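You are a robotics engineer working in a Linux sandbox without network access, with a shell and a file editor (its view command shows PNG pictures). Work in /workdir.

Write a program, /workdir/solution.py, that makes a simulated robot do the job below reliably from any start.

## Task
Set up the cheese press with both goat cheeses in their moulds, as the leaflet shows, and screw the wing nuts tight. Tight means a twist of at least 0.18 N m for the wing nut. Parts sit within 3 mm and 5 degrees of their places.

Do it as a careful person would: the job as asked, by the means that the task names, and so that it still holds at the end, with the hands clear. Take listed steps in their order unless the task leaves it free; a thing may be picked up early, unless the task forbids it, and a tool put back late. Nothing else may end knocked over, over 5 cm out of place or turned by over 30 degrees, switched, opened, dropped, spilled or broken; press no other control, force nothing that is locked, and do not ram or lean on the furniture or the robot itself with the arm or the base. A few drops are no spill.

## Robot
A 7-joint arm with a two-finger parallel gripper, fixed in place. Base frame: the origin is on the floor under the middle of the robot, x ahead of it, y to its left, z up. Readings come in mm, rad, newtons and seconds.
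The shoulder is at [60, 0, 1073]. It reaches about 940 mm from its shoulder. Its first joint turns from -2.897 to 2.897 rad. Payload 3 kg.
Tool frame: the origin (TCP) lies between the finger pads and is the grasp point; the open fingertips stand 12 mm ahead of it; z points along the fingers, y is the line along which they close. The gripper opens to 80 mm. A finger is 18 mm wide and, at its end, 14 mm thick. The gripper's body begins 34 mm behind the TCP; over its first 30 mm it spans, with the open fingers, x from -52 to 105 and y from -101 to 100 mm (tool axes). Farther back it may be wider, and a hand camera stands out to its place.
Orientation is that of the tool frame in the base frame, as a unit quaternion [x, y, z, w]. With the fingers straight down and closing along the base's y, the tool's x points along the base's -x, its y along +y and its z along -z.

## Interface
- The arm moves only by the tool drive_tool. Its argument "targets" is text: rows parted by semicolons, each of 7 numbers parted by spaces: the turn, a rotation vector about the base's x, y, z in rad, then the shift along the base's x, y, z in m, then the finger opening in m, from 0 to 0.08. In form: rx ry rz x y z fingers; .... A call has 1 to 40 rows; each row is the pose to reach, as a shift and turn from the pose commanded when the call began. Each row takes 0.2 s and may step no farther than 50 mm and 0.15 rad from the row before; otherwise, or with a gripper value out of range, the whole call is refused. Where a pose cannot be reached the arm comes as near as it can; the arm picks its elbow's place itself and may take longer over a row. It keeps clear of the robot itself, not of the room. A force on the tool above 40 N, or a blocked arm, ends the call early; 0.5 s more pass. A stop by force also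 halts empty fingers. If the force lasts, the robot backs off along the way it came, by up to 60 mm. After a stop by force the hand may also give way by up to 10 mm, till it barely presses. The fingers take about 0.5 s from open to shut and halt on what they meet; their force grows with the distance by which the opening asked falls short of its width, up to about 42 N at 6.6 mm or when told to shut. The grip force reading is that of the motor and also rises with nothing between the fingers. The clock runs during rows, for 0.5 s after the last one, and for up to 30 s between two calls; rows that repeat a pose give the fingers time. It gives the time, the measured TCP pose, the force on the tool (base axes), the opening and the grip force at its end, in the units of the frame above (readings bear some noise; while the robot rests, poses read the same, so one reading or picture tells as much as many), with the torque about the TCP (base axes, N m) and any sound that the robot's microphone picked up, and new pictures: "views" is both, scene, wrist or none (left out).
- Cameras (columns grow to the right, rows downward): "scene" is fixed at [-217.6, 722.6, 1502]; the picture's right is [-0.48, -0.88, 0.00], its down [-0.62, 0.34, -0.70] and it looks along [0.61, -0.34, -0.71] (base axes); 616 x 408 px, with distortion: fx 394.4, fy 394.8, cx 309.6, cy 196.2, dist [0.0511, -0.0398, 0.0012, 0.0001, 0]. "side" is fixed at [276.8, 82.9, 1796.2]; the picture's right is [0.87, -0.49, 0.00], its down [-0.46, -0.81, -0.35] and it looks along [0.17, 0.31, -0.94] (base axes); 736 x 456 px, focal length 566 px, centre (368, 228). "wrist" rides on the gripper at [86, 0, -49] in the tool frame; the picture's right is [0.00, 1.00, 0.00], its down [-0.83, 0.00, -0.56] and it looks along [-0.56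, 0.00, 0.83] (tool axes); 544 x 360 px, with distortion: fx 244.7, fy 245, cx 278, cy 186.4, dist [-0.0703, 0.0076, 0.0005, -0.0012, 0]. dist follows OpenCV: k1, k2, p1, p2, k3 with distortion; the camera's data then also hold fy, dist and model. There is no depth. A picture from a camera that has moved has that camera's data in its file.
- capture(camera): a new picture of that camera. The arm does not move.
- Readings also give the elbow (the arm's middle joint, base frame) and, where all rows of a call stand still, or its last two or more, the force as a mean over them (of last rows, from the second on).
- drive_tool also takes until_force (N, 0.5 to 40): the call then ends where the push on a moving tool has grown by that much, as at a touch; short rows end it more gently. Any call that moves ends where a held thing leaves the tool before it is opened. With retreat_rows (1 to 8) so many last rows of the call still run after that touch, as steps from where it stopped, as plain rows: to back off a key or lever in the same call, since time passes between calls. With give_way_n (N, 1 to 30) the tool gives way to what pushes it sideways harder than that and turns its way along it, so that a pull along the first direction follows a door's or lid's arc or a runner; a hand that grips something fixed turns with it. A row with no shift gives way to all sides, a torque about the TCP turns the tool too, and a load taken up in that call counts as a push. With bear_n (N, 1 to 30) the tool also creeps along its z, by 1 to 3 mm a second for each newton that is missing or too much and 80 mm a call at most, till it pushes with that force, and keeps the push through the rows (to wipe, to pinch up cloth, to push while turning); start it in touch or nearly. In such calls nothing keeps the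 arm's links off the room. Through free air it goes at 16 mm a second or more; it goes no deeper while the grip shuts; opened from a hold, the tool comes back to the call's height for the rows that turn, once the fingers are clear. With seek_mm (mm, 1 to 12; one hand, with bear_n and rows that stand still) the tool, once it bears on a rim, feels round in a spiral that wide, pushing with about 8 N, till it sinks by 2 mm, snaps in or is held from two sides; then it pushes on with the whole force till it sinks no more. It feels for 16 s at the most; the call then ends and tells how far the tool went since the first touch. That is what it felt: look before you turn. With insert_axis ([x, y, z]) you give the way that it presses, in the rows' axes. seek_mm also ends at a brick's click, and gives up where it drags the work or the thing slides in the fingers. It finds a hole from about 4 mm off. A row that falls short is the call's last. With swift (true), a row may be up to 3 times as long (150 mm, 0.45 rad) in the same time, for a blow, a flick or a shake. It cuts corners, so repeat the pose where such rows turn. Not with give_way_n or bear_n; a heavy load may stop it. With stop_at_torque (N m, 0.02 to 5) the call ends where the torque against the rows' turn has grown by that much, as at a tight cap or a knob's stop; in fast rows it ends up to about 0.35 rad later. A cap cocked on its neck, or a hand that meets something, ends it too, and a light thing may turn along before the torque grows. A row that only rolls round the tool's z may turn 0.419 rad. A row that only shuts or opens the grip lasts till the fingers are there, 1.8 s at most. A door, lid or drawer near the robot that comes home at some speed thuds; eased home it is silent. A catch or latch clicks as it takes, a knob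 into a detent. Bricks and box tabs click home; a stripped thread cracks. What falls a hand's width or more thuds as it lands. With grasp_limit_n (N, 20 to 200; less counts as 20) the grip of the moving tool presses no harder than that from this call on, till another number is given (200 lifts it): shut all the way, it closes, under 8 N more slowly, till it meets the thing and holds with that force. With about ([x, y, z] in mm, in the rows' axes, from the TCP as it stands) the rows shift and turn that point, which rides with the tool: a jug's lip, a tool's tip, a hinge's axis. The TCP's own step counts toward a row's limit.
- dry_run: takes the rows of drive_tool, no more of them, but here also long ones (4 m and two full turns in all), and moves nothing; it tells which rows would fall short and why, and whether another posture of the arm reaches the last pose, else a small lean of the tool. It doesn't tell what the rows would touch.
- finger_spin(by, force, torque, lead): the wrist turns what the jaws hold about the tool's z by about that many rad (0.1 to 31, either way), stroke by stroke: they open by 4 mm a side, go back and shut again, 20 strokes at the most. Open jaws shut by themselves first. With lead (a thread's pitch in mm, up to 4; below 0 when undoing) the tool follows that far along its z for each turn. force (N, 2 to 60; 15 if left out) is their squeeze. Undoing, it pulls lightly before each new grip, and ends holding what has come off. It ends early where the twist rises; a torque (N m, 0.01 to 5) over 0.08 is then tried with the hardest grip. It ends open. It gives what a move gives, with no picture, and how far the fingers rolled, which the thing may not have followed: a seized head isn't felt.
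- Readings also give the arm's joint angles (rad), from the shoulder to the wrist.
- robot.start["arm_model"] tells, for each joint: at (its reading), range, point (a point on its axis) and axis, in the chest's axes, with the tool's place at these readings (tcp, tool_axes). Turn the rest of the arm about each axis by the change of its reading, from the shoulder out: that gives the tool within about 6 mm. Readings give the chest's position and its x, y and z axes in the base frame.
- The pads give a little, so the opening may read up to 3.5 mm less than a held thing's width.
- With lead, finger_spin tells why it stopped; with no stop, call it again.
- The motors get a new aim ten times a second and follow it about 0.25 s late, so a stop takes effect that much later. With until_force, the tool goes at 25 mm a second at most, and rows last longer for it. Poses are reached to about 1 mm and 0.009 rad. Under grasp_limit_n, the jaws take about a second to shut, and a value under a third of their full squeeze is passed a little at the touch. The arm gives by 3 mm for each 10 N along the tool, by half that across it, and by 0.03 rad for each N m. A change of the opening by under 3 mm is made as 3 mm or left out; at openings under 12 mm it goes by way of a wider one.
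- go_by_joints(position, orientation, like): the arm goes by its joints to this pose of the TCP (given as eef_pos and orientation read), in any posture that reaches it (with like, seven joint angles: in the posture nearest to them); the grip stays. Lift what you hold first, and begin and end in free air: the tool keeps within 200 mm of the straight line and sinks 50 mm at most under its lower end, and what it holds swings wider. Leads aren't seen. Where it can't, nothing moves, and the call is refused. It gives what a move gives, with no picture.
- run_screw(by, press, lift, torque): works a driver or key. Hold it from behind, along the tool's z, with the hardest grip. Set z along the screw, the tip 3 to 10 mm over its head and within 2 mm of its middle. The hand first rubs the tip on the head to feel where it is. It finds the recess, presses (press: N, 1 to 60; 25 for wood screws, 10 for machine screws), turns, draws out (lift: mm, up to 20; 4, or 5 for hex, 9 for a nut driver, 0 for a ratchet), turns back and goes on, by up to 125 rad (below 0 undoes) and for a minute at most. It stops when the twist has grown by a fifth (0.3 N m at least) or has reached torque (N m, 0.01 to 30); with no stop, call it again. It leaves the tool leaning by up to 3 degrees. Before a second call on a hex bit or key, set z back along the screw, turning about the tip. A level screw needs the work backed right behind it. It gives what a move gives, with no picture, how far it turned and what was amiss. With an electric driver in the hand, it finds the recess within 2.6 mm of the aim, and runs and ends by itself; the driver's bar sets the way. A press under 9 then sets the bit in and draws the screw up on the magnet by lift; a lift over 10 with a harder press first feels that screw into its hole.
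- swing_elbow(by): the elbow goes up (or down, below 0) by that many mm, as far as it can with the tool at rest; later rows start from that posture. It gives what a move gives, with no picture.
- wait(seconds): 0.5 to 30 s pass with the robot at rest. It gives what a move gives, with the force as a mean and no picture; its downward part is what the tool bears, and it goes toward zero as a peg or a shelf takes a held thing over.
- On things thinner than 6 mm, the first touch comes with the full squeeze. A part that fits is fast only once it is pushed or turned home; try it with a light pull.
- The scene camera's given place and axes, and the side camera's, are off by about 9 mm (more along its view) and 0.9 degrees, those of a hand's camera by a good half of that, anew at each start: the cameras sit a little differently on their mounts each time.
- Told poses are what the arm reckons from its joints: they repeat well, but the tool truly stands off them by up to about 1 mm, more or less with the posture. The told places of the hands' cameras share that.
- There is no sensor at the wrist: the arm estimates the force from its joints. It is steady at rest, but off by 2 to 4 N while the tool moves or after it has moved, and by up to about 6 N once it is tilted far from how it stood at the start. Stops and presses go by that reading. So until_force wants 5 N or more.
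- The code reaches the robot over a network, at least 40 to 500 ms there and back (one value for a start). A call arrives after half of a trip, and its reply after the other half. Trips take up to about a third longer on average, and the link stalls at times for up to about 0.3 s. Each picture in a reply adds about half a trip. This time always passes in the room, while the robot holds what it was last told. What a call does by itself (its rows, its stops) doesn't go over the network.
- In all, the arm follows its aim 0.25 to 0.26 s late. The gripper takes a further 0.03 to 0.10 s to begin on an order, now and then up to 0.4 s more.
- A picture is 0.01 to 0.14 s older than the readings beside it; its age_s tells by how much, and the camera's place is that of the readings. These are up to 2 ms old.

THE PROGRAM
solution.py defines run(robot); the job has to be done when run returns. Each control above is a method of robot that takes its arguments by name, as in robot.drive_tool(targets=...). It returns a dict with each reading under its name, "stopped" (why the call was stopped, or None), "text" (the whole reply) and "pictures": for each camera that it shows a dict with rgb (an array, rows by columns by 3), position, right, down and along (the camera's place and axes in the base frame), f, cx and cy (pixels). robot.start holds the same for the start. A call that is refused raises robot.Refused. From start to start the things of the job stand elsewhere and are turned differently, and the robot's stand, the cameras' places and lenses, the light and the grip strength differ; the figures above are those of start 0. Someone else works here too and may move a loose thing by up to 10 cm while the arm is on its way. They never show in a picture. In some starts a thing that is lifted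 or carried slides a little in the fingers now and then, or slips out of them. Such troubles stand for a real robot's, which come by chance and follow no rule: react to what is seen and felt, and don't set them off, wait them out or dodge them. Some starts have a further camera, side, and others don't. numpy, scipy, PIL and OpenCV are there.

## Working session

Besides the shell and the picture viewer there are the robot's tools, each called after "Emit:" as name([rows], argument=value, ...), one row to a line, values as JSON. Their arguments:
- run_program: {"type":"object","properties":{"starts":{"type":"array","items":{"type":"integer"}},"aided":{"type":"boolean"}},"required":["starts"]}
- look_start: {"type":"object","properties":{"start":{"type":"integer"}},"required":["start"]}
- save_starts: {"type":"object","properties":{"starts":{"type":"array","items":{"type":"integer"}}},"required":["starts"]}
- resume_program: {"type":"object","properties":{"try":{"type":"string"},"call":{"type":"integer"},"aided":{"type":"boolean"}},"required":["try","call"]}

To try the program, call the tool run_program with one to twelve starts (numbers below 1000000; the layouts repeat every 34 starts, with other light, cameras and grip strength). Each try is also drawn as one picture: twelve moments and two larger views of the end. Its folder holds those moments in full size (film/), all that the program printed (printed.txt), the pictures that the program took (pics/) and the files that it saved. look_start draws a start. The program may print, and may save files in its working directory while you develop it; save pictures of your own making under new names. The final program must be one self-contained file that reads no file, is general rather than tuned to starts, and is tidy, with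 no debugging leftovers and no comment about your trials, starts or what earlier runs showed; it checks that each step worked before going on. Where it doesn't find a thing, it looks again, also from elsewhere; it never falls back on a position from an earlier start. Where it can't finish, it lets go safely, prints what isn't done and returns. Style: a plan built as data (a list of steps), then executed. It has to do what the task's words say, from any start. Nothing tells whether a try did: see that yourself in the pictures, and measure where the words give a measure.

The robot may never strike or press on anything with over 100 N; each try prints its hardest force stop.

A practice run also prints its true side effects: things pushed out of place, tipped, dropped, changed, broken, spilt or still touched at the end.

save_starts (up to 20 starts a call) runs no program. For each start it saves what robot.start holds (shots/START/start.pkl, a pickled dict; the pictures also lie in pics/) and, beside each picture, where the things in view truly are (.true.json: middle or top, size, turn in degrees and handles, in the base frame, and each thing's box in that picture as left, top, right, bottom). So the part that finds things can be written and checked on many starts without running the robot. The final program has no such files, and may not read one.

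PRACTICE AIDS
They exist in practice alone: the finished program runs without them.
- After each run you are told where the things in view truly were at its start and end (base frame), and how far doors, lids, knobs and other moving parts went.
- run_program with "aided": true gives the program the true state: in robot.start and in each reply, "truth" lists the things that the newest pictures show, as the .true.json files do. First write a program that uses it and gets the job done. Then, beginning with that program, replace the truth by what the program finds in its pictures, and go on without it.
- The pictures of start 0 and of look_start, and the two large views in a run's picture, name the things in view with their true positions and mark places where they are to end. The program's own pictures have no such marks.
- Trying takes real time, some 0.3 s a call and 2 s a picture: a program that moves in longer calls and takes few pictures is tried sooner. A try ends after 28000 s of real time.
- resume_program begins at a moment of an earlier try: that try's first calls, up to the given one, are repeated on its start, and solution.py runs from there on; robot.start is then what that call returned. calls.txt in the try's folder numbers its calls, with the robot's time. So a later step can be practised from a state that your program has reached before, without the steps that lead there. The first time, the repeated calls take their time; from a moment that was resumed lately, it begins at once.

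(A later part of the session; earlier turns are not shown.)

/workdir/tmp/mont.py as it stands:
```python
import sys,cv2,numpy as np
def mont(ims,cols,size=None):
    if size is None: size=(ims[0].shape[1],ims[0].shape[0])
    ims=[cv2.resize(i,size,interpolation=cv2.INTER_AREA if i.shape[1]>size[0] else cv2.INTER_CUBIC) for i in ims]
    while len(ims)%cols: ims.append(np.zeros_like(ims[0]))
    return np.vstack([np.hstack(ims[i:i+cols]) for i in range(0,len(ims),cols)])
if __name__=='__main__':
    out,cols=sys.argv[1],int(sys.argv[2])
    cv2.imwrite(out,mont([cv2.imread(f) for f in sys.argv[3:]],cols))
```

View /workdir/tmp/m1.png

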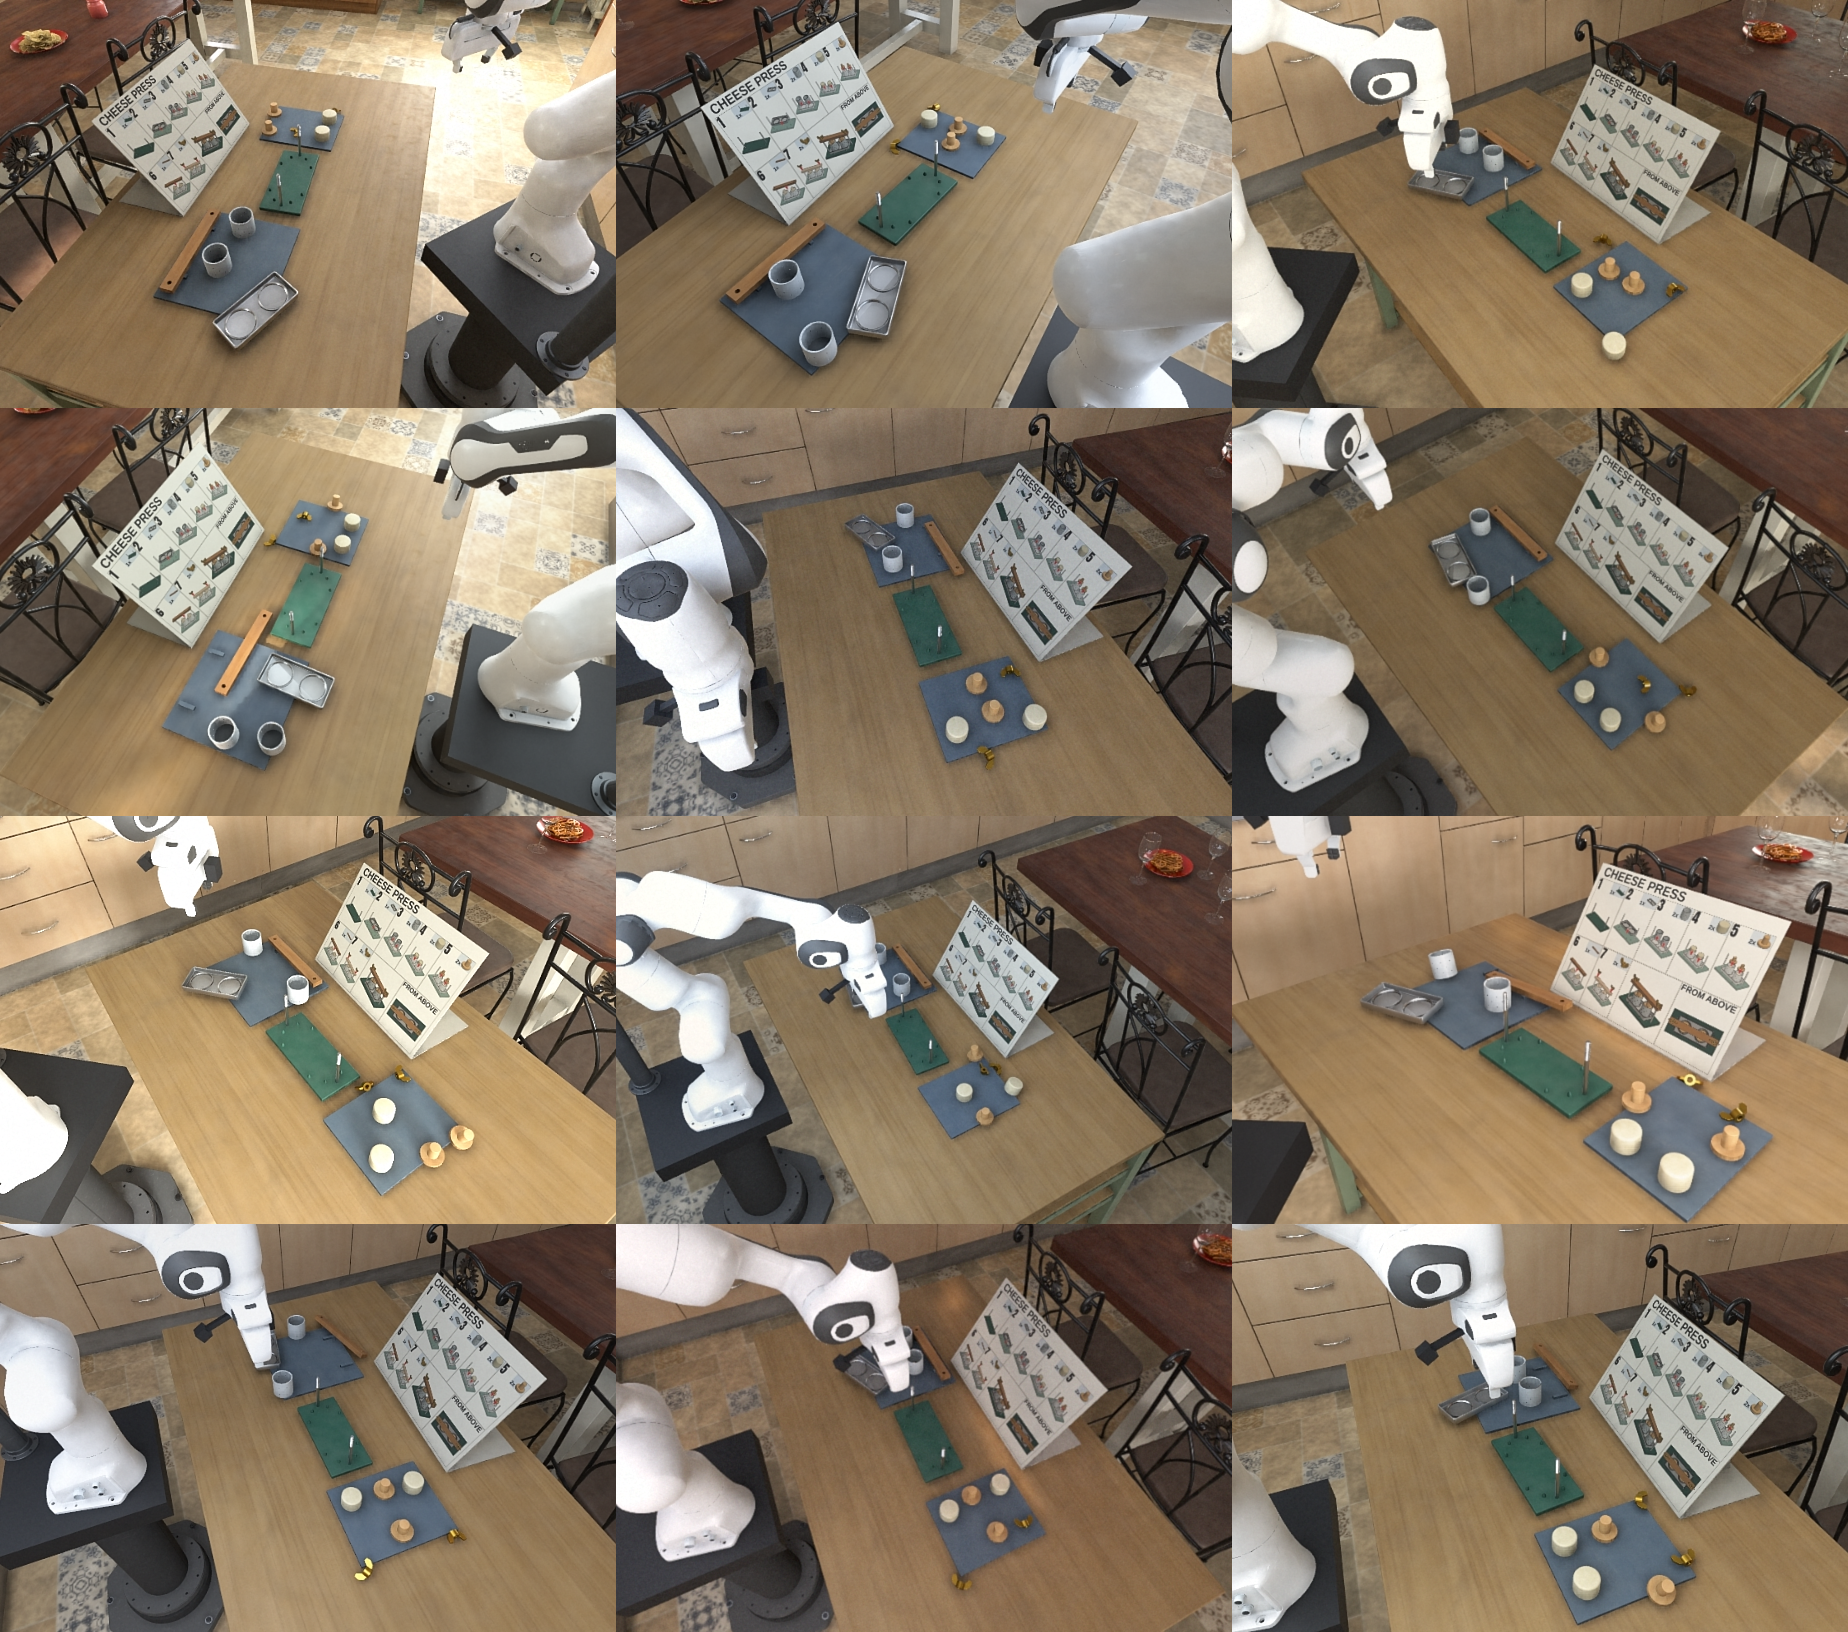

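View /workdir/tmp/m2.png

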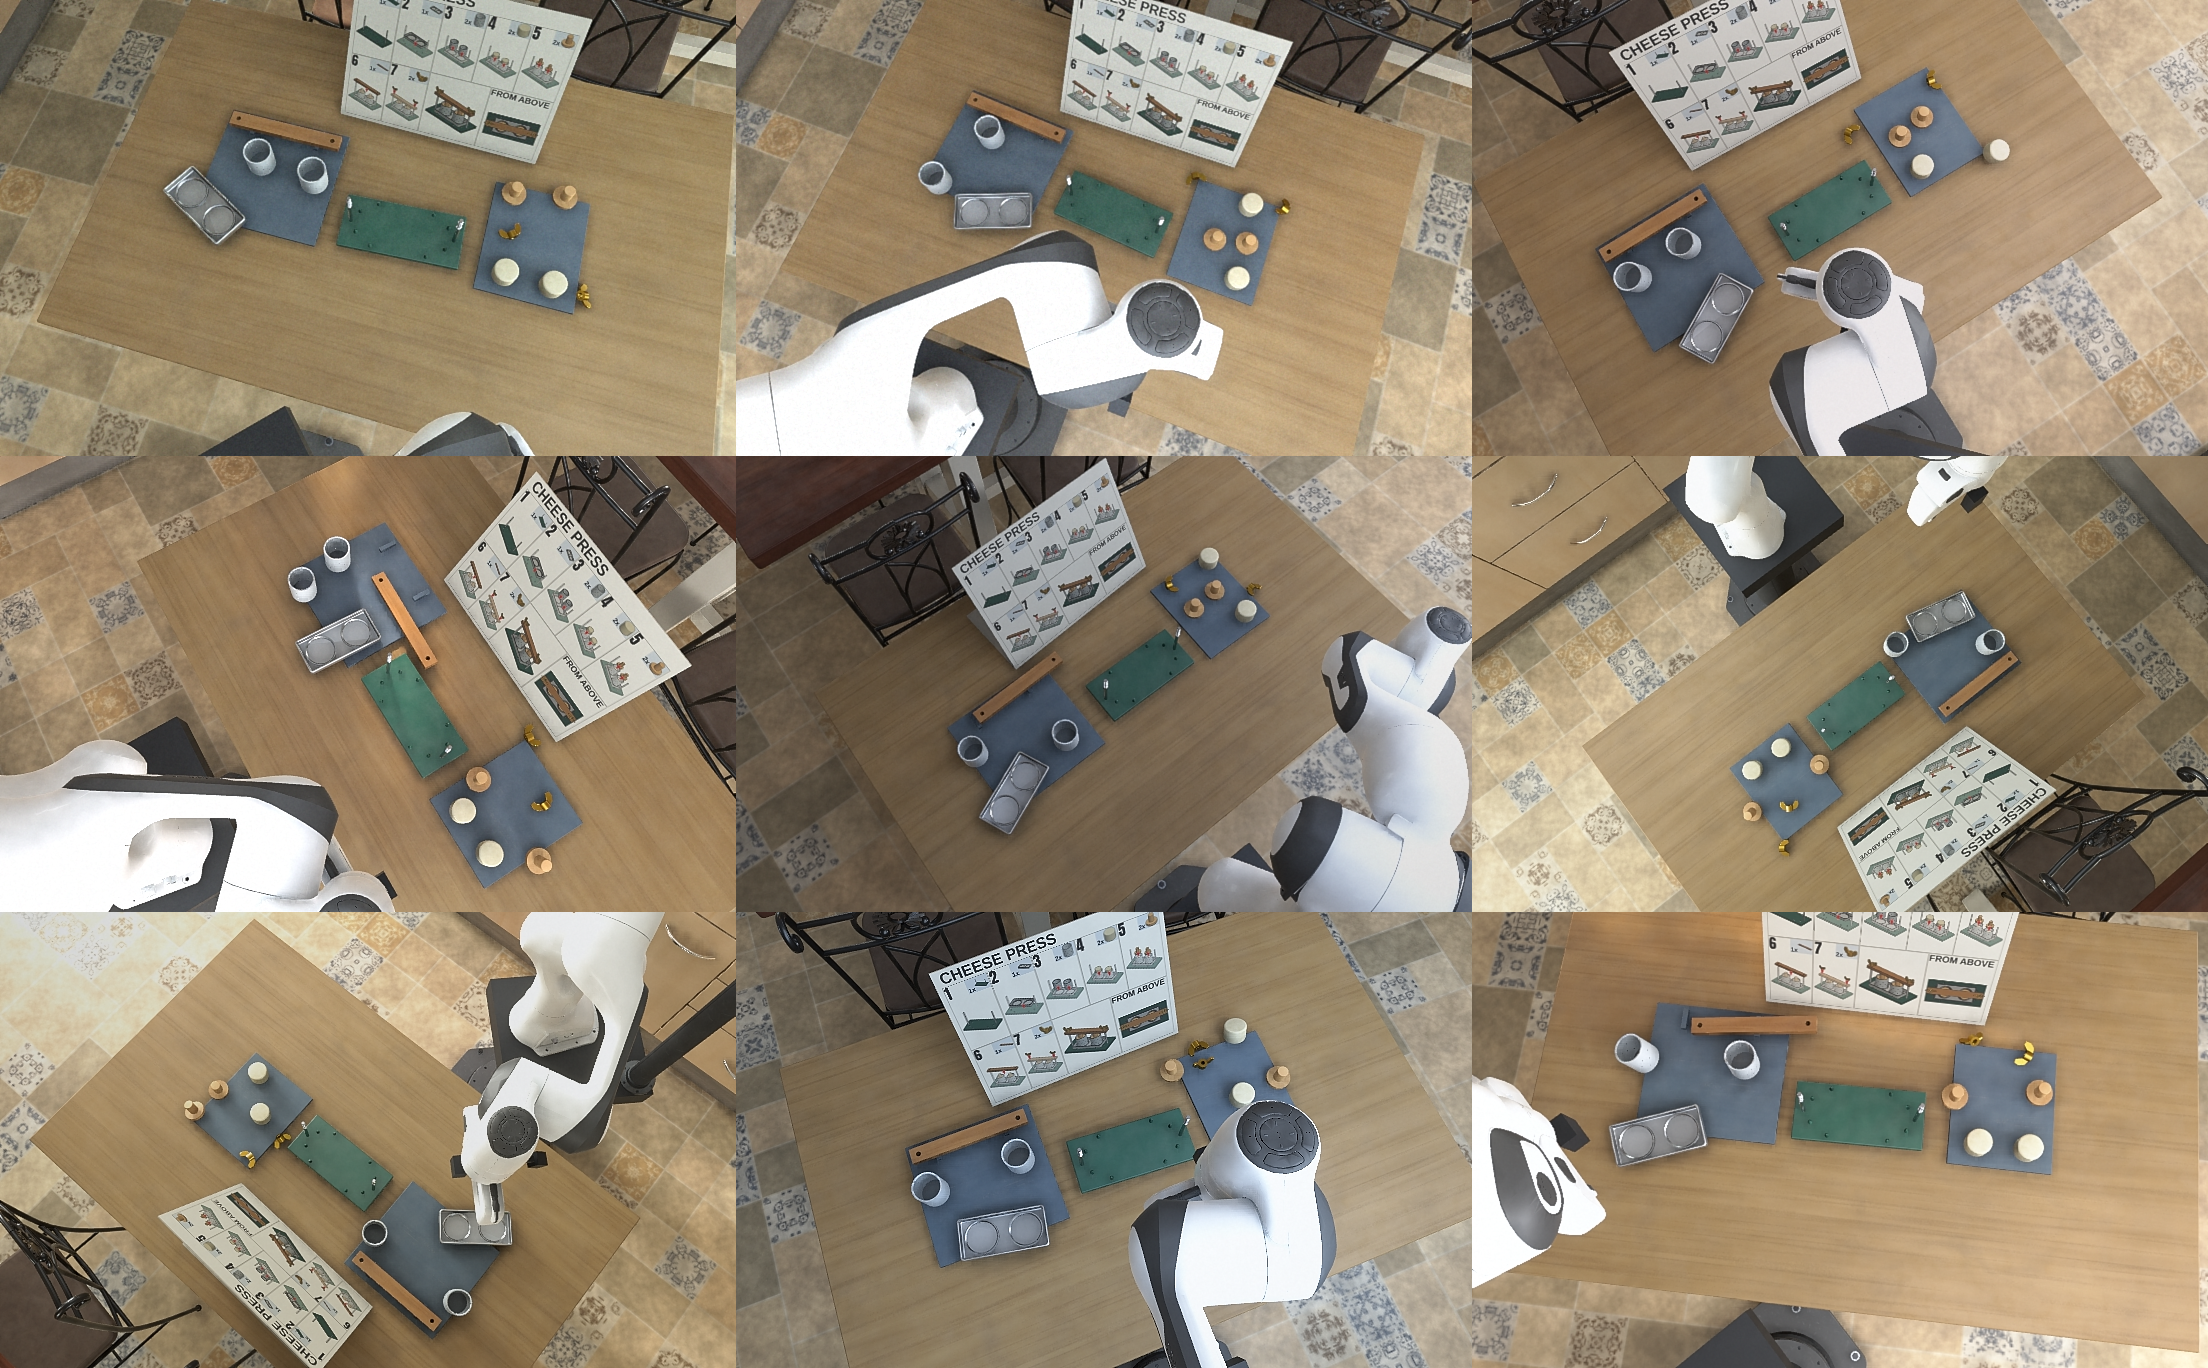

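View /workdir/tmp/leaf.png

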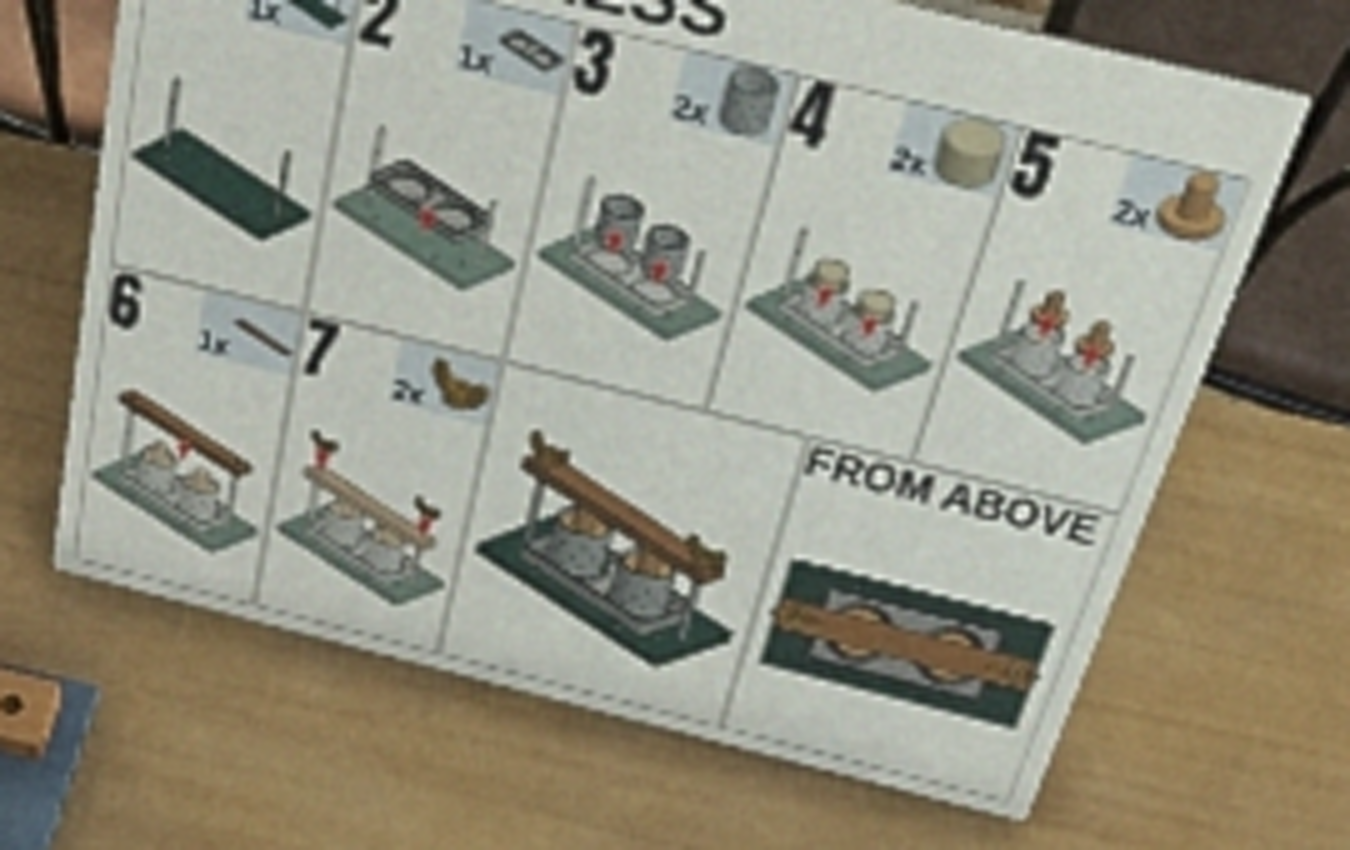

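```bash
cd /workdir; python3 - <<'E'
import json,glob,numpy as np,pickle,os
for s in range(40):
    th={}
    for f in glob.glob(f'shots/{s}/pics/*.true.json'):
        for t in json.load(open(f))['things']:
            th[(t['name'],tuple(t['centre']))]=t
    b=[t for t in th.values() if t['name']=='cheese press base'][0]
    d=pickle.load(open(f'shots/{s}/start.pkl','rb'))
    print(s,'base',b['centre'],b['yaw'],b['size'],list(d['pictures']),d['eef_pos'],d['chest position'][2])
    for t in th.values():
        if t['name']=='wing nut':
            print('     nut',t['centre'],t['yaw'],t['tilt'],t['foot_top_z'],'r=%.0f'%np.hypot(t['centre'][0]-60,t['centre'][1]))
E
```

```text
0 base [511.0, 395.0, 802.0] -42.0 [240.0, 110.0, 124.0] ['scene', 'wrist', 'side'] [402.3, -69.5, 1018.2] 1073.3
     nut [692.0, 285.0, 757.0] 172.0 90 [748.0, 767.0] r=693
     nut [742.0, 114.0, 749.0] 64.0 126 [734.0, 764.0] r=691
1 base [553.0, -189.0, 802.0] -94.0 [240.0, 110.0, 124.0] ['scene', 'wrist', 'side'] [304.9, -314.5, 1065.2] 1073.1
     nut [694.0, -333.0, 749.0] -63.0 90 [733.0, 765.0] r=716
     nut [697.0, -535.0, 749.0] 159.0 90 [733.0, 765.0] r=832
2 base [573.0, 319.0, 802.0] -45.0 [240.0, 110.0, 124.0] ['scene', 'wrist', 'side'] [389.4, 235.6, 1023.6] 1073.0
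     nut [747.0, 316.0, 749.0] -13.0 90 [740.0, 759.0] r=756
     nut [904.0, 169.0, 757.0] 35.0 90 [748.0, 767.0] r=861
3 base [581.0, -30.0, 802.0] -90.0 [240.0, 110.0, 124.0] ['scene', 'wrist', 'side'] [320.1, -251.0, 1008.3] 1072.9
     nut [699.0, -308.0, 757.0] -175.0 90 [748.0, 767.0] r=709
     nut [760.0, -191.0, 749.0] 81.0 90 [740.0, 759.0] r=726
4 base [602.0, -189.0, 802.0] -90.0 [240.0, 110.0, 124.0] ['scene', 'wrist', 'side'] [230.3, -438.6, 991.4] 1072.7
     nut [739.0, -395.0, 757.0] -16.0 90 [748.0, 767.0] r=786
     nut [609.0, -551.0, 749.0] -81.0 90 [733.0, 765.0] r=778
5 base [588.0, -75.0, 802.0] -91.0 [240.0, 110.0, 124.0] ['scene', 'wrist', 'side'] [390.5, 287.9, 1070.2] 1072.9
     nut [684.0, -363.0, 757.0] -122.0 90 [748.0, 767.0] r=722
     nut [758.0, -437.0, 749.0] 144.0 90 [733.0, 765.0] r=824
6 base [585.0, 325.0, 802.0] -44.0 [240.0, 110.0, 124.0] ['scene', 'wrist', 'side'] [332.9, 437.1, 1086.5] 1072.8
     nut [801.0, 299.0, 757.0] 124.0 90 [748.0, 767.0] r=799
     nut [722.0, 258.0, 750.0] -146.0 134 [735.0, 765.0] r=710
7 base [597.0, -85.0, 802.0] -94.0 [240.0, 110.0, 124.0] ['scene', 'wrist', 'side'] [426.4, -121.6, 1052.4] 1073.1
     nut [713.0, -290.0, 760.0] -90.0 0 [748.0, 772.0] r=714
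     nut [753.0, -297.0, 750.0] -82.0 88 [740.0, 760.0] r=754
8 base [536.0, 363.0, 802.0] -44.0 [240.0, 110.0, 124.0] ['scene', 'wrist', 'side'] [155.9, 488.4, 1079.5] 1073.0
     nut [797.0, 345.0, 750.0] 161.0 132 [735.0, 765.0] r=814
     nut [850.0, 258.0, 757.0] -159.0 90 [741.0, 773.0] r=831
9 base [594.0, -94.0, 802.0] -89.0 [240.0, 110.0, 124.0] ['scene', 'wrist', 'side'] [440.4, 10.4, 1006.5] 1073.1
     nut [729.0, -442.0, 749.0] -1.0 90 [733.0, 765.0] r=802
     nut [519.0, -439.0, 749.0] -150.0 90 [733.0, 765.0] r=635
10 base [596.0, -26.0, 802.0] -92.0 [240.0, 110.0, 124.0] ['scene', 'wrist', 'side'] [527.6, 56.7, 984.2] 1073.0
     nut [709.0, -337.0, 757.0] 171.0 90 [748.0, 767.0] r=731
     nut [510.0, -392.0, 749.0] 133.0 90 [740.0, 759.0] r=597
11 base [581.0, 71.0, 802.0] -86.0 [240.0, 110.0, 124.0] ['scene', 'wrist', 'side'] [487.4, 58.2, 1023.2] 1072.9
     nut [742.0, -102.0, 757.0] 57.0 90 [748.0, 767.0] r=690
     nut [742.0, -247.0, 757.0] -179.0 90 [748.0, 767.0] r=725
12 base [378.0, 552.0, 802.0] -43.0 [240.0, 110.0, 124.0] ['scene', 'wrist', 'side'] [345.9, 439.7, 1089.9] 1073.2
     nut [602.0, 210.0, 749.0] -170.0 90 [740.0, 759.0] r=581
     nut [731.0, 414.0, 749.0] 145.0 90 [733.0, 765.0] r=788
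13 base [595.0, -88.0, 802.0] -93.0 [240.0, 110.0, 124.0] ['scene', 'wrist', 'side'] [541.2, -41.8, 983.3] 1073.1
     nut [704.0, -254.0, 757.0] -97.0 90 [748.0, 767.0] r=692
     nut [762.0, -250.0, 752.0] -95.0 0 [740.0, 764.0] r=745
14 base [580.0, -84.0, 802.0] -93.0 [240.0, 110.0, 124.0] ['scene', 'wrist', 'side'] [417.5, 247.1, 1059.5] 1072.9
     nut [565.0, -442.0, 749.0] -171.0 90 [733.0, 765.0] r=671
     nut [732.0, -399.0, 757.0] -138.0 90 [748.0, 767.0] r=782
15 base [512.0, 406.0, 802.0] -42.0 [240.0, 110.0, 124.0] ['scene', 'wrist', 'side'] [120.9, 379.0, 1009.6] 1072.9
     nut [661.0, 318.0, 757.0] 49.0 90 [748.0, 767.0] r=680
     nut [818.0, 322.0, 749.0] -117.0 90 [733.0, 765.0] r=824
16 base [611.0, -137.0, 802.0] -98.0 [240.0, 110.0, 124.0] ['scene', 'wrist', 'side'] [431.8, 263.7, 1027.6] 1072.9
     nut [717.0, -430.0, 757.0] 134.0 90 [748.0, 767.0] r=785
     nut [737.0, -306.0, 757.0] -74.0 90 [748.0, 767.0] r=743
17 base [467.0, 425.0, 802.0] -45.0 [240.0, 110.0, 124.0] ['scene', 'wrist', 'side'] [494.4, -12.9, 1000.5] 1073.0
     nut [808.0, 336.0, 749.0] -13.0 90 [733.0, 765.0] r=820
     nut [645.0, 292.0, 757.0] 132.0 90 [748.0, 767.0] r=654
18 base [543.0, 100.0, 802.0] -92.0 [240.0, 110.0, 124.0] ['scene', 'wrist', 'side'] [376.5, 305.8, 1002.2] 1073.0
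     nut [655.0, -28.0, 750.0] 131.0 113 [733.0, 767.0] r=596
     nut [660.0, -291.0, 749.0] 102.0 90 [740.0, 759.0] r=667
19 base [561.0, 363.0, 802.0] -41.0 [240.0, 110.0, 124.0] ['scene', 'wrist', 'side'] [457.9, 262.8, 1076.6] 1073.1
     nut [825.0, 127.0, 749.0] 114.0 90 [733.0, 765.0] r=775
     nut [909.0, 239.0, 749.0] -27.0 90 [733.0, 765.0] r=882
20 base [600.0, -25.0, 802.0] -90.0 [240.0, 110.0, 124.0] ['scene', 'wrist', 'side'] [549.3, 24.1, 992.6] 1072.8
     nut [619.0, -188.0, 756.0] 120.0 97 [734.0, 779.0] r=590
     nut [710.0, -352.0, 757.0] -60.0 90 [741.0, 773.0] r=739
21 base [538.0, -179.0, 802.0] -85.0 [240.0, 110.0, 124.0] ['scene', 'wrist', 'side'] [448.8, -68.1, 1090.7] 1073.0
     nut [658.0, -357.0, 757.0] -149.0 90 [741.0, 773.0] r=696
     nut [687.0, -527.0, 757.0] -45.0 90 [741.0, 773.0] r=819
22 base [550.0, 6.0, 802.0] -94.0 [240.0, 110.0, 124.0] ['scene', 'wrist', 'side'] [526.5, 25.9, 994.2] 1073.0
     nut [692.0, -191.0, 757.0] 105.0 90 [748.0, 767.0] r=660
     nut [707.0, -270.0, 749.0] 8.0 90 [733.0, 765.0] r=701
23 base [533.0, 119.0, 802.0] -94.0 [240.0, 110.0, 124.0] ['scene', 'wrist', 'side'] [403.5, 250.9, 1073.4] 1073.0
     nut [698.0, -28.0, 749.0] -34.0 90 [740.0, 759.0] r=639
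     nut [574.0, -44.0, 757.0] 1.0 90 [748.0, 767.0] r=516
24 base [532.0, -84.0, 802.0] -86.0 [240.0, 110.0, 124.0] ['scene', 'wrist', 'side'] [429.2, 226.0, 1078.7] 1072.9
     nut [609.0, -342.0, 757.0] 1.0 90 [748.0, 767.0] r=647
     nut [526.0, -461.0, 752.0] -165.0 0 [740.0, 764.0] r=655
25 base [582.0, 16.0, 802.0] -93.0 [240.0, 110.0, 124.0] ['scene', 'wrist', 'side'] [493.9, 26.5, 1009.9] 1073.0
     nut [720.0, -126.0, 749.0] -129.0 110 [733.0, 766.0] r=672
     nut [701.0, -233.0, 757.0] -89.0 90 [748.0, 767.0] r=682
26 base [481.0, 444.0, 802.0] -38.0 [240.0, 110.0, 124.0] ['scene', 'wrist', 'side'] [451.9, 16.6, 1008.4] 1073.0
     nut [667.0, 395.0, 757.0] -167.0 90 [748.0, 767.0] r=724
     nut [807.0, 252.0, 749.0] -54.0 90 [733.0, 765.0] r=788
27 base [588.0, -135.0, 802.0] -87.0 [240.0, 110.0, 124.0] ['scene', 'wrist', 'side'] [488.8, 207.2, 1015.7] 1072.9
     nut [765.0, -371.0, 749.0] 19.0 90 [733.0, 765.0] r=797
     nut [738.0, -456.0, 757.0] -163.0 90 [748.0, 767.0] r=817
28 base [601.0, -171.0, 802.0] -92.0 [240.0, 110.0, 124.0] ['scene', 'wrist', 'side'] [465.4, -69.2, 1073.8] 1073.1
     nut [741.0, -416.0, 757.0] -159.0 90 [748.0, 767.0] r=798
     nut [754.0, -540.0, 749.0] -124.0 90 [740.0, 759.0] r=879
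29 base [533.0, -83.0, 802.0] -88.0 [240.0, 110.0, 124.0] ['scene', 'wrist', 'side'] [418.6, 114.8, 1039.1] 1073.0
     nut [704.0, -334.0, 749.0] -53.0 90 [733.0, 765.0] r=725
     nut [705.0, -431.0, 749.0] -5.0 90 [733.0, 765.0] r=776
30 base [607.0, -86.0, 802.0] -81.0 [240.0, 110.0, 124.0] ['scene', 'wrist', 'side'] [239.1, -313.1, 1008.3] 1073.0
     nut [764.0, -406.0, 748.0] 54.0 123 [734.0, 763.0] r=813
     nut [651.0, -344.0, 757.0] 0.0 90 [748.0, 767.0] r=684
31 base [553.0, -128.0, 802.0] -88.0 [240.0, 110.0, 124.0] ['scene', 'wrist', 'side'] [508.0, -20.0, 1038.7] 1073.0
     nut [650.0, -315.0, 757.0] 166.0 90 [748.0, 767.0] r=669
     nut [675.0, -368.0, 757.0] 57.0 90 [748.0, 767.0] r=717
32 base [594.0, -123.0, 802.0] -90.0 [240.0, 110.0, 124.0] ['scene', 'wrist', 'side'] [466.6, 245.8, 1006.5] 1073.0
     nut [737.0, -304.0, 757.0] -132.0 90 [748.0, 767.0] r=742
     nut [707.0, -403.0, 757.0] 26.0 90 [748.0, 767.0] r=762
33 base [552.0, 373.0, 802.0] -53.0 [240.0, 110.0, 124.0] ['scene', 'wrist', 'side'] [307.1, 463.4, 1026.2] 1073.1
     nut [749.0, 353.0, 749.0] 56.0 90 [733.0, 765.0] r=774
     nut [773.0, 309.0, 757.0] 85.0 90 [748.0, 767.0] r=777
34 base [511.0, 395.0, 802.0] -42.0 [240.0, 110.0, 124.0] ['scene', 'wrist', 'side'] [360.7, 323.9, 1028.8] 1073.0
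     nut [692.0, 285.0, 757.0] 172.0 90 [748.0, 767.0] r=693
     nut [742.0, 114.0, 749.0] 64.0 126 [734.0, 764.0] r=691
35 base [553.0, -189.0, 802.0] -94.0 [240.0, 110.0, 124.0] ['scene', 'wrist', 'side'] [456.9, 207.2, 1075.0] 1073.0
     nut [694.0, -333.0, 749.0] -63.0 90 [733.0, 765.0] r=716
     nut [697.0, -535.0, 749.0] 159.0 90 [733.0, 765.0] r=832
36 base [573.0, 319.0, 802.0] -45.0 [240.0, 110.0, 124.0] ['scene', 'wrist', 'side'] [437.4, 270.3, 998.0] 1072.9
     nut [747.0, 316.0, 749.0] -13.0 90 [740.0, 759.0] r=756
     nut [904.0, 169.0, 757.0] 35.0 90 [748.0, 767.0] r=861
37 base [581.0, -30.0, 802.0] -90.0 [240.0, 110.0, 124.0] ['scene', 'wrist', 'side'] [427.4, -86.0, 1083.6] 1073.1
     nut [699.0, -308.0, 757.0] -175.0 90 [748.0, 767.0] r=709
     nut [760.0, -191.0, 749.0] 81.0 90 [740.0, 759.0] r=726
38 base [602.0, -189.0, 802.0] -90.0 [240.0, 110.0, 124.0] ['scene', 'wrist', 'side'] [544.8, -70.2, 1028.8] 1073.0
     nut [739.0, -395.0, 757.0] -16.0 90 [748.0, 767.0] r=786
     nut [609.0, -551.0, 749.0] -81.0 90 [733.0, 765.0] r=778
39 base [588.0, -76.0, 802.0] -91.0 [240.0, 110.0, 124.0] ['scene', 'wrist', 'side'] [396.9, 279.0, 1047.2] 1073.1
     nut [684.0, -363.0, 757.0] -122.0 90 [748.0, 767.0] r=722
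     nut [758.0, -437.0, 749.0] 144.0 90 [733.0, 765.0] r=824
```

```bash
cd /workdir; cat > solution.py <<'E'
import numpy as np, json, pickle
from scipy.spatial.transform import Rotation as Rot
def rz(a): return Rot.from_euler('z',a,degrees=True).as_matrix()
def ry(a): return Rot.from_euler('y',a,degrees=True).as_matrix()
DOWN=np.diag([-1.,1,-1])
class A:
    def __init__(s,r): s.r=r; s.s=r.start; s.g=0.08
    def pose(s): return np.array(s.s['eef_pos']),Rot.from_quat(s.s['orientation']).as_matrix()
    def go(s,p,R,views=None,**k):
        p0,R0=s.pose()
        rv=Rot.from_matrix(R@R0.T).as_rotvec(); d=np.array(p)-p0
        n=int(max(1,np.ceil(np.linalg.norm(d)/40),np.ceil(np.linalg.norm(rv)/0.13)))
        rows=[' '.join('%.5f'%v for v in [*(rv*i/n),*(d*i/n/1000),s.g]) for i in list(range(1,n+1))+[n]]
        if views: k['views']=views
        s.s=s.r.drive_tool(targets=';'.join(rows),**k)
        print(np.round(p,1),s.s['eef_pos'],s.s['stopped'],np.round(Rot.from_matrix(R@s.pose()[1].T).as_rotvec(),4),s.s['joint angles'],s.s['time_s'])
        return s.s
CAMP=np.array([86,0,-49.]); CAMA=np.array([-0.5617,0,0.8273])
def run(robot):
    a=A(robot)
    tr=robot.start['truth']
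    print(type(tr)); print(tr)
    th=tr['things'] if isinstance(tr,dict) else tr
    p,R=a.pose()
    a.go([p[0],p[1],1050],R)
    for t in th:
        c=np.array(t['centre'])
        az=np.degrees(np.arctan2(c[1],c[0]-60))
        R=rz(az)@DOWN
        d=200 if t['size'][0]>100 else 160
        a.go(c-R@(CAMP+d*CAMA)+[0,0,100],R)
        r=a.go(c-R@(CAMP+d*CAMA)+[0,0,0],R,views='wrist')
        a.go(c-R@(CAMP+d*CAMA)+[0,0,100],R)
    print(r['text']); print(r.keys())
E
```

```text
(no output)
```

Emit:
run_program(starts=[0], aided=true)

```text
start 0: the program ran to its end; ended at 73 s after 34 calls; force stops 0; side effects: none; picture: runs/003_start0/film.png
truly, at the start (base frame, mm): cheese press base middle [511.0, 395.0, 802.0], turned -42.0 degrees; whey pan middle [197.0, 634.0, 757.0], turned -74.0 degrees; cheese mould middle [337.0, 665.0, 775.0], turned -127.0 degrees; fresh goat cheese middle [634.0, 223.0, 765.0], turned -45.0 degrees; wooden follower middle [827.0, 294.0, 768.0], turned 76.0 degrees; cheese mould middle [412.0, 576.0, 775.0], turned -87.0 degrees; fresh goat cheese middle [697.0, 160.0, 765.0], turned -45.0 degrees; wooden follower middle [745.0, 351.0, 768.0], turned 27.0 degrees; pressure bar middle [411.0, 701.0, 763.0], turned -45.0 degrees; wing nut middle [692.0, 285.0, 757.0], turned 172.0 degrees; wing nut middle [742.0, 114.0, 749.0], turned 64.0 degrees
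truly, at the end (base frame, mm): cheese press base middle [511.0, 395.0, 802.0], turned -42.0 degrees; whey pan middle [197.0, 634.0, 757.0], turned -74.0 degrees; cheese mould middle [337.0, 665.0, 775.0], turned -127.0 degrees; fresh goat cheese middle [634.0, 223.0, 765.0], turned -45.0 degrees; wooden follower middle [827.0, 294.0, 768.0], turned 76.0 degrees; cheese mould middle [412.0, 576.0, 775.0], turned -87.0 degrees; fresh goat cheese middle [697.0, 160.0, 765.0], turned -45.0 degrees; wooden follower middle [745.0, 351.0, 768.0], turned 27.0 degrees; pressure bar middle [411.0, 701.0, 763.0], turned -45.0 degrees; wing nut middle [692.0, 285.0, 757.0], turned 172.0 degrees; wing nut middle [742.0, 114.0, 749.0], turned 64.0 degrees; curd board middle [718.0, 245.0, 744.0], turned -45.0 degrees
1.784, 0.019, 0.915, -0.016] 42.5
[693.2 159.1 848.4] [692.8, 159.4, 848.5] None [0.0017 0.0022 0.0016] [0.304, 0.602, -0.061, 1.81, 0.049, 0.73, -0.026] 44.0
[693.2 159.1 948.4] [693.5, 159.2, 948.4] None [0.0017 0.0022 0.0016] [0.305, 0.443, -0.065, 1.784, 0.031, 0.916, -0.017] 45.8
[741.6 349.2 951.4] [741.5, 349.5, 951.8] None [ 0.0024 -0.0015 -0.0048] [0.456, 0.843, 0.03, 1.101, -0.024, 1.203, 0.007] 48.0
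[741.6 349.2 851.4] [741.3, 348.2, 851.1] None [-0.0015 -0.0024  0.0034] [0.452, 0.96, 0.031, 1.157, -0.024, 1.026, 0.014] 49.7
[741.6 349.2 951.4] [741.0, 350.0, 951.5] None [-0.0019 -0.0005  0.0034] [0.45, 0.84, 0.037, 1.107, -0.024, 1.196, 0.016] 51.4
[399.2 677.4 979.5] [400.8, 677.1, 979.6] None [ 0.0034  0.0021 -0.0017] [0.949, 0.798, 0.248, 1.127, -0.19, 1.241, 0.08] 55.6
[399.2 677.4 879.5] [398.6, 677.0, 878.8] None [ 0.0013  0.0055 -0.0017] [0.953, 0.897, 0.232, 1.218, -0.215, 1.047, 0.098] 57.3
[399.2 677.4 979.5] [398.6, 678.2, 979.2] None [-0.0041 -0.0049 -0.0017] [0.946, 0.794, 0.255, 1.14, -0.187, 1.229, 0.08] 59.8
[688.5 283.4 940.4] [689.1, 283.3, 940.9] None [0.002  0.0004 0.0006] [0.424, 0.562, 0.0, 1.609, -0.002, 0.972, 0.0] 63.6
[688.5 283.4 840.4] [688.7, 283.4, 839.8] None [ 0.0024 -0.0015  0.0006] [0.421, 0.717, 0.003, 1.63, -0.005, 0.796, 0.002] 65.2
[688.5 283.4 940.4] [687.7, 283.7, 941.0] None [ 0.002   0.0004 -0.0018] [0.417, 0.559, 0.009, 1.613, -0.007, 0.97, 0.003] 67.0
[738.2 113.4 932.4] [738.2, 113.0, 932.1] None [-0.0081  0.0013 -0.0005] [0.227, 0.567, -0.075, 1.627, 0.061, 0.948, -0.038] 69.2
[738.2 113.4 832.4] [738.2, 113.1, 832.3] None [-0.002  -0.0002 -0.0005] [0.244, 0.726, -0.093, 1.639, 0.089, 0.778, -0.054] 70.8
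[738.2 113.4 932.4] [738.4, 114.0, 933.2] None [ 0.0061 -0.0015  0.0075] [0.255, 0.569, -0.105, 1.621, 0.063, 0.955, -0.028] 72.6
time_s: 70.8
eef_pos: [738.2, 113.1, 832.3]
orientation: [-0.083, 0.997, 0.001, 0.0]
wrist_force: [0.6, -0.9, 0.2]
moment: [-0.09, 0.18, 0.12]
grip_width: 80.1
gripper_force: 0.0
joint angles: [0.244, 0.726, -0.093, 1.639, 0.089, 0.778, -0.054]
elbow: [325.0, 57.9, 1255.2]
joints allow a turn about the tool's z of: [2.443, -4.014]
chest position: [-0.1, -0.2, 1073.3]
chest axes: [[1.0, 0.0, 0.0], [0.0, 1.0, 0.0], [0.0, 0.0, 1.0]]
dict_keys(['stopped', 'text', 'time_s', 'eef_pos', 'orientation', 'wrist_force', 'moment', 'grip_width', 'gripper_force', 'joint angles', 'elbow', "joints allow a turn about the tool's z of", 'chest position', 'chest axes', 'truth', 'pictures'])
```

```bash
cd /workdir; ls runs/003_start0 runs/003_start0/pics | head -60; head -c 1500 runs/003_start0/printed.txt; echo; head -5 runs/003_start0/calls.txt | cut -c1-300; python3 tmp/mont.py tmp/m1.png 3 runs/003_start0/pics/0{0[1-9],[1-9]?}*_wrist.png
```

```text
runs/003_start0:
calls.txt
film
film.png
pics
printed.txt
solution.py

runs/003_start0/pics:
000_scene.json
000_scene.png
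000_side.json
000_side.png
000_wrist.json
000_wrist.png
003_wrist.json
003_wrist.png
007_wrist.json
007_wrist.png
011_wrist.json
011_wrist.png
016_wrist.json
016_wrist.png
020_wrist.json
020_wrist.png
024_wrist.json
024_wrist.png
028_wrist.json
028_wrist.png
032_wrist.json
032_wrist.png
036_wrist.json
036_wrist.png
040_wrist.json
040_wrist.png
044_wrist.json
044_wrist.png
<class 'list'>
[{'name': 'cheese press base', 'centre': [511.0, 395.0, 802.0], 'size': [240.0, 110.0, 124.0], 'yaw': -42.0, 'tilt': 0, 'foot_top_z': [740.0, 863.0]}, {'name': 'whey pan', 'centre': [197.0, 634.0, 757.0], 'size': [166.0, 78.0, 18.0], 'yaw': -74.0, 'tilt': 0, 'foot_top_z': [748.0, 766.0]}, {'name': 'cheese mould', 'centre': [337.0, 665.0, 775.0], 'size': [56.0, 56.0, 55.0], 'yaw': -127.0, 'tilt': 0, 'foot_top_z': [748.0, 803.0]}, {'name': 'fresh goat cheese', 'centre': [634.0, 223.0, 765.0], 'size': [46.0, 46.0, 34.0], 'yaw': -45.0, 'tilt': 0, 'foot_top_z': [748.0, 782.0]}, {'name': 'wooden follower', 'centre': [827.0, 294.0, 768.0], 'size': [48.0, 48.0, 40.0], 'yaw': 76.0, 'tilt': 0, 'foot_top_z': [748.0, 788.0]}, {'name': 'cheese mould', 'centre': [412.0, 576.0, 775.0], 'size': [56.0, 56.0, 55.0], 'yaw': -87.0, 'tilt': 0, 'foot_top_z': [748.0, 803.0]}, {'name': 'fresh goat cheese', 'centre': [697.0, 160.0, 765.0], 'size': [46.0, 46.0, 34.0], 'yaw': -45.0, 'tilt': 0, 'foot_top_z': [748.0, 782.0]}, {'name': 'wooden follower', 'centre': [745.0, 351.0, 768.0], 'size': [48.0, 48.0, 40.0], 'yaw': 27.0, 'tilt': 0, 'foot_top_z': [748.0, 788.0]}, {'name': 'pressure bar', 'centre': [411.0, 701.0, 763.0], 'size': [236.0, 30.0, 14.0], 'yaw': -45.0, 'tilt': 0, 'foot_top_z': [756.0, 770.0]}, {'name': 'wing nut', 'centre': [692.0, 285.0, 757.0], 'size': [46.0, 19.0, 24.0], 'yaw': 172.0, 'tilt': 90, 'foot_top_z':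 [748.0, 767.0]}, {'name': 'wing nut', 'centre': [742.0, 114.0, 
1 1.1 s drive_tool
2 4.6 s drive_tool
3 6.2 s drive_tool
4 8.0 s drive_tool
5 11.0 s drive_tool
```

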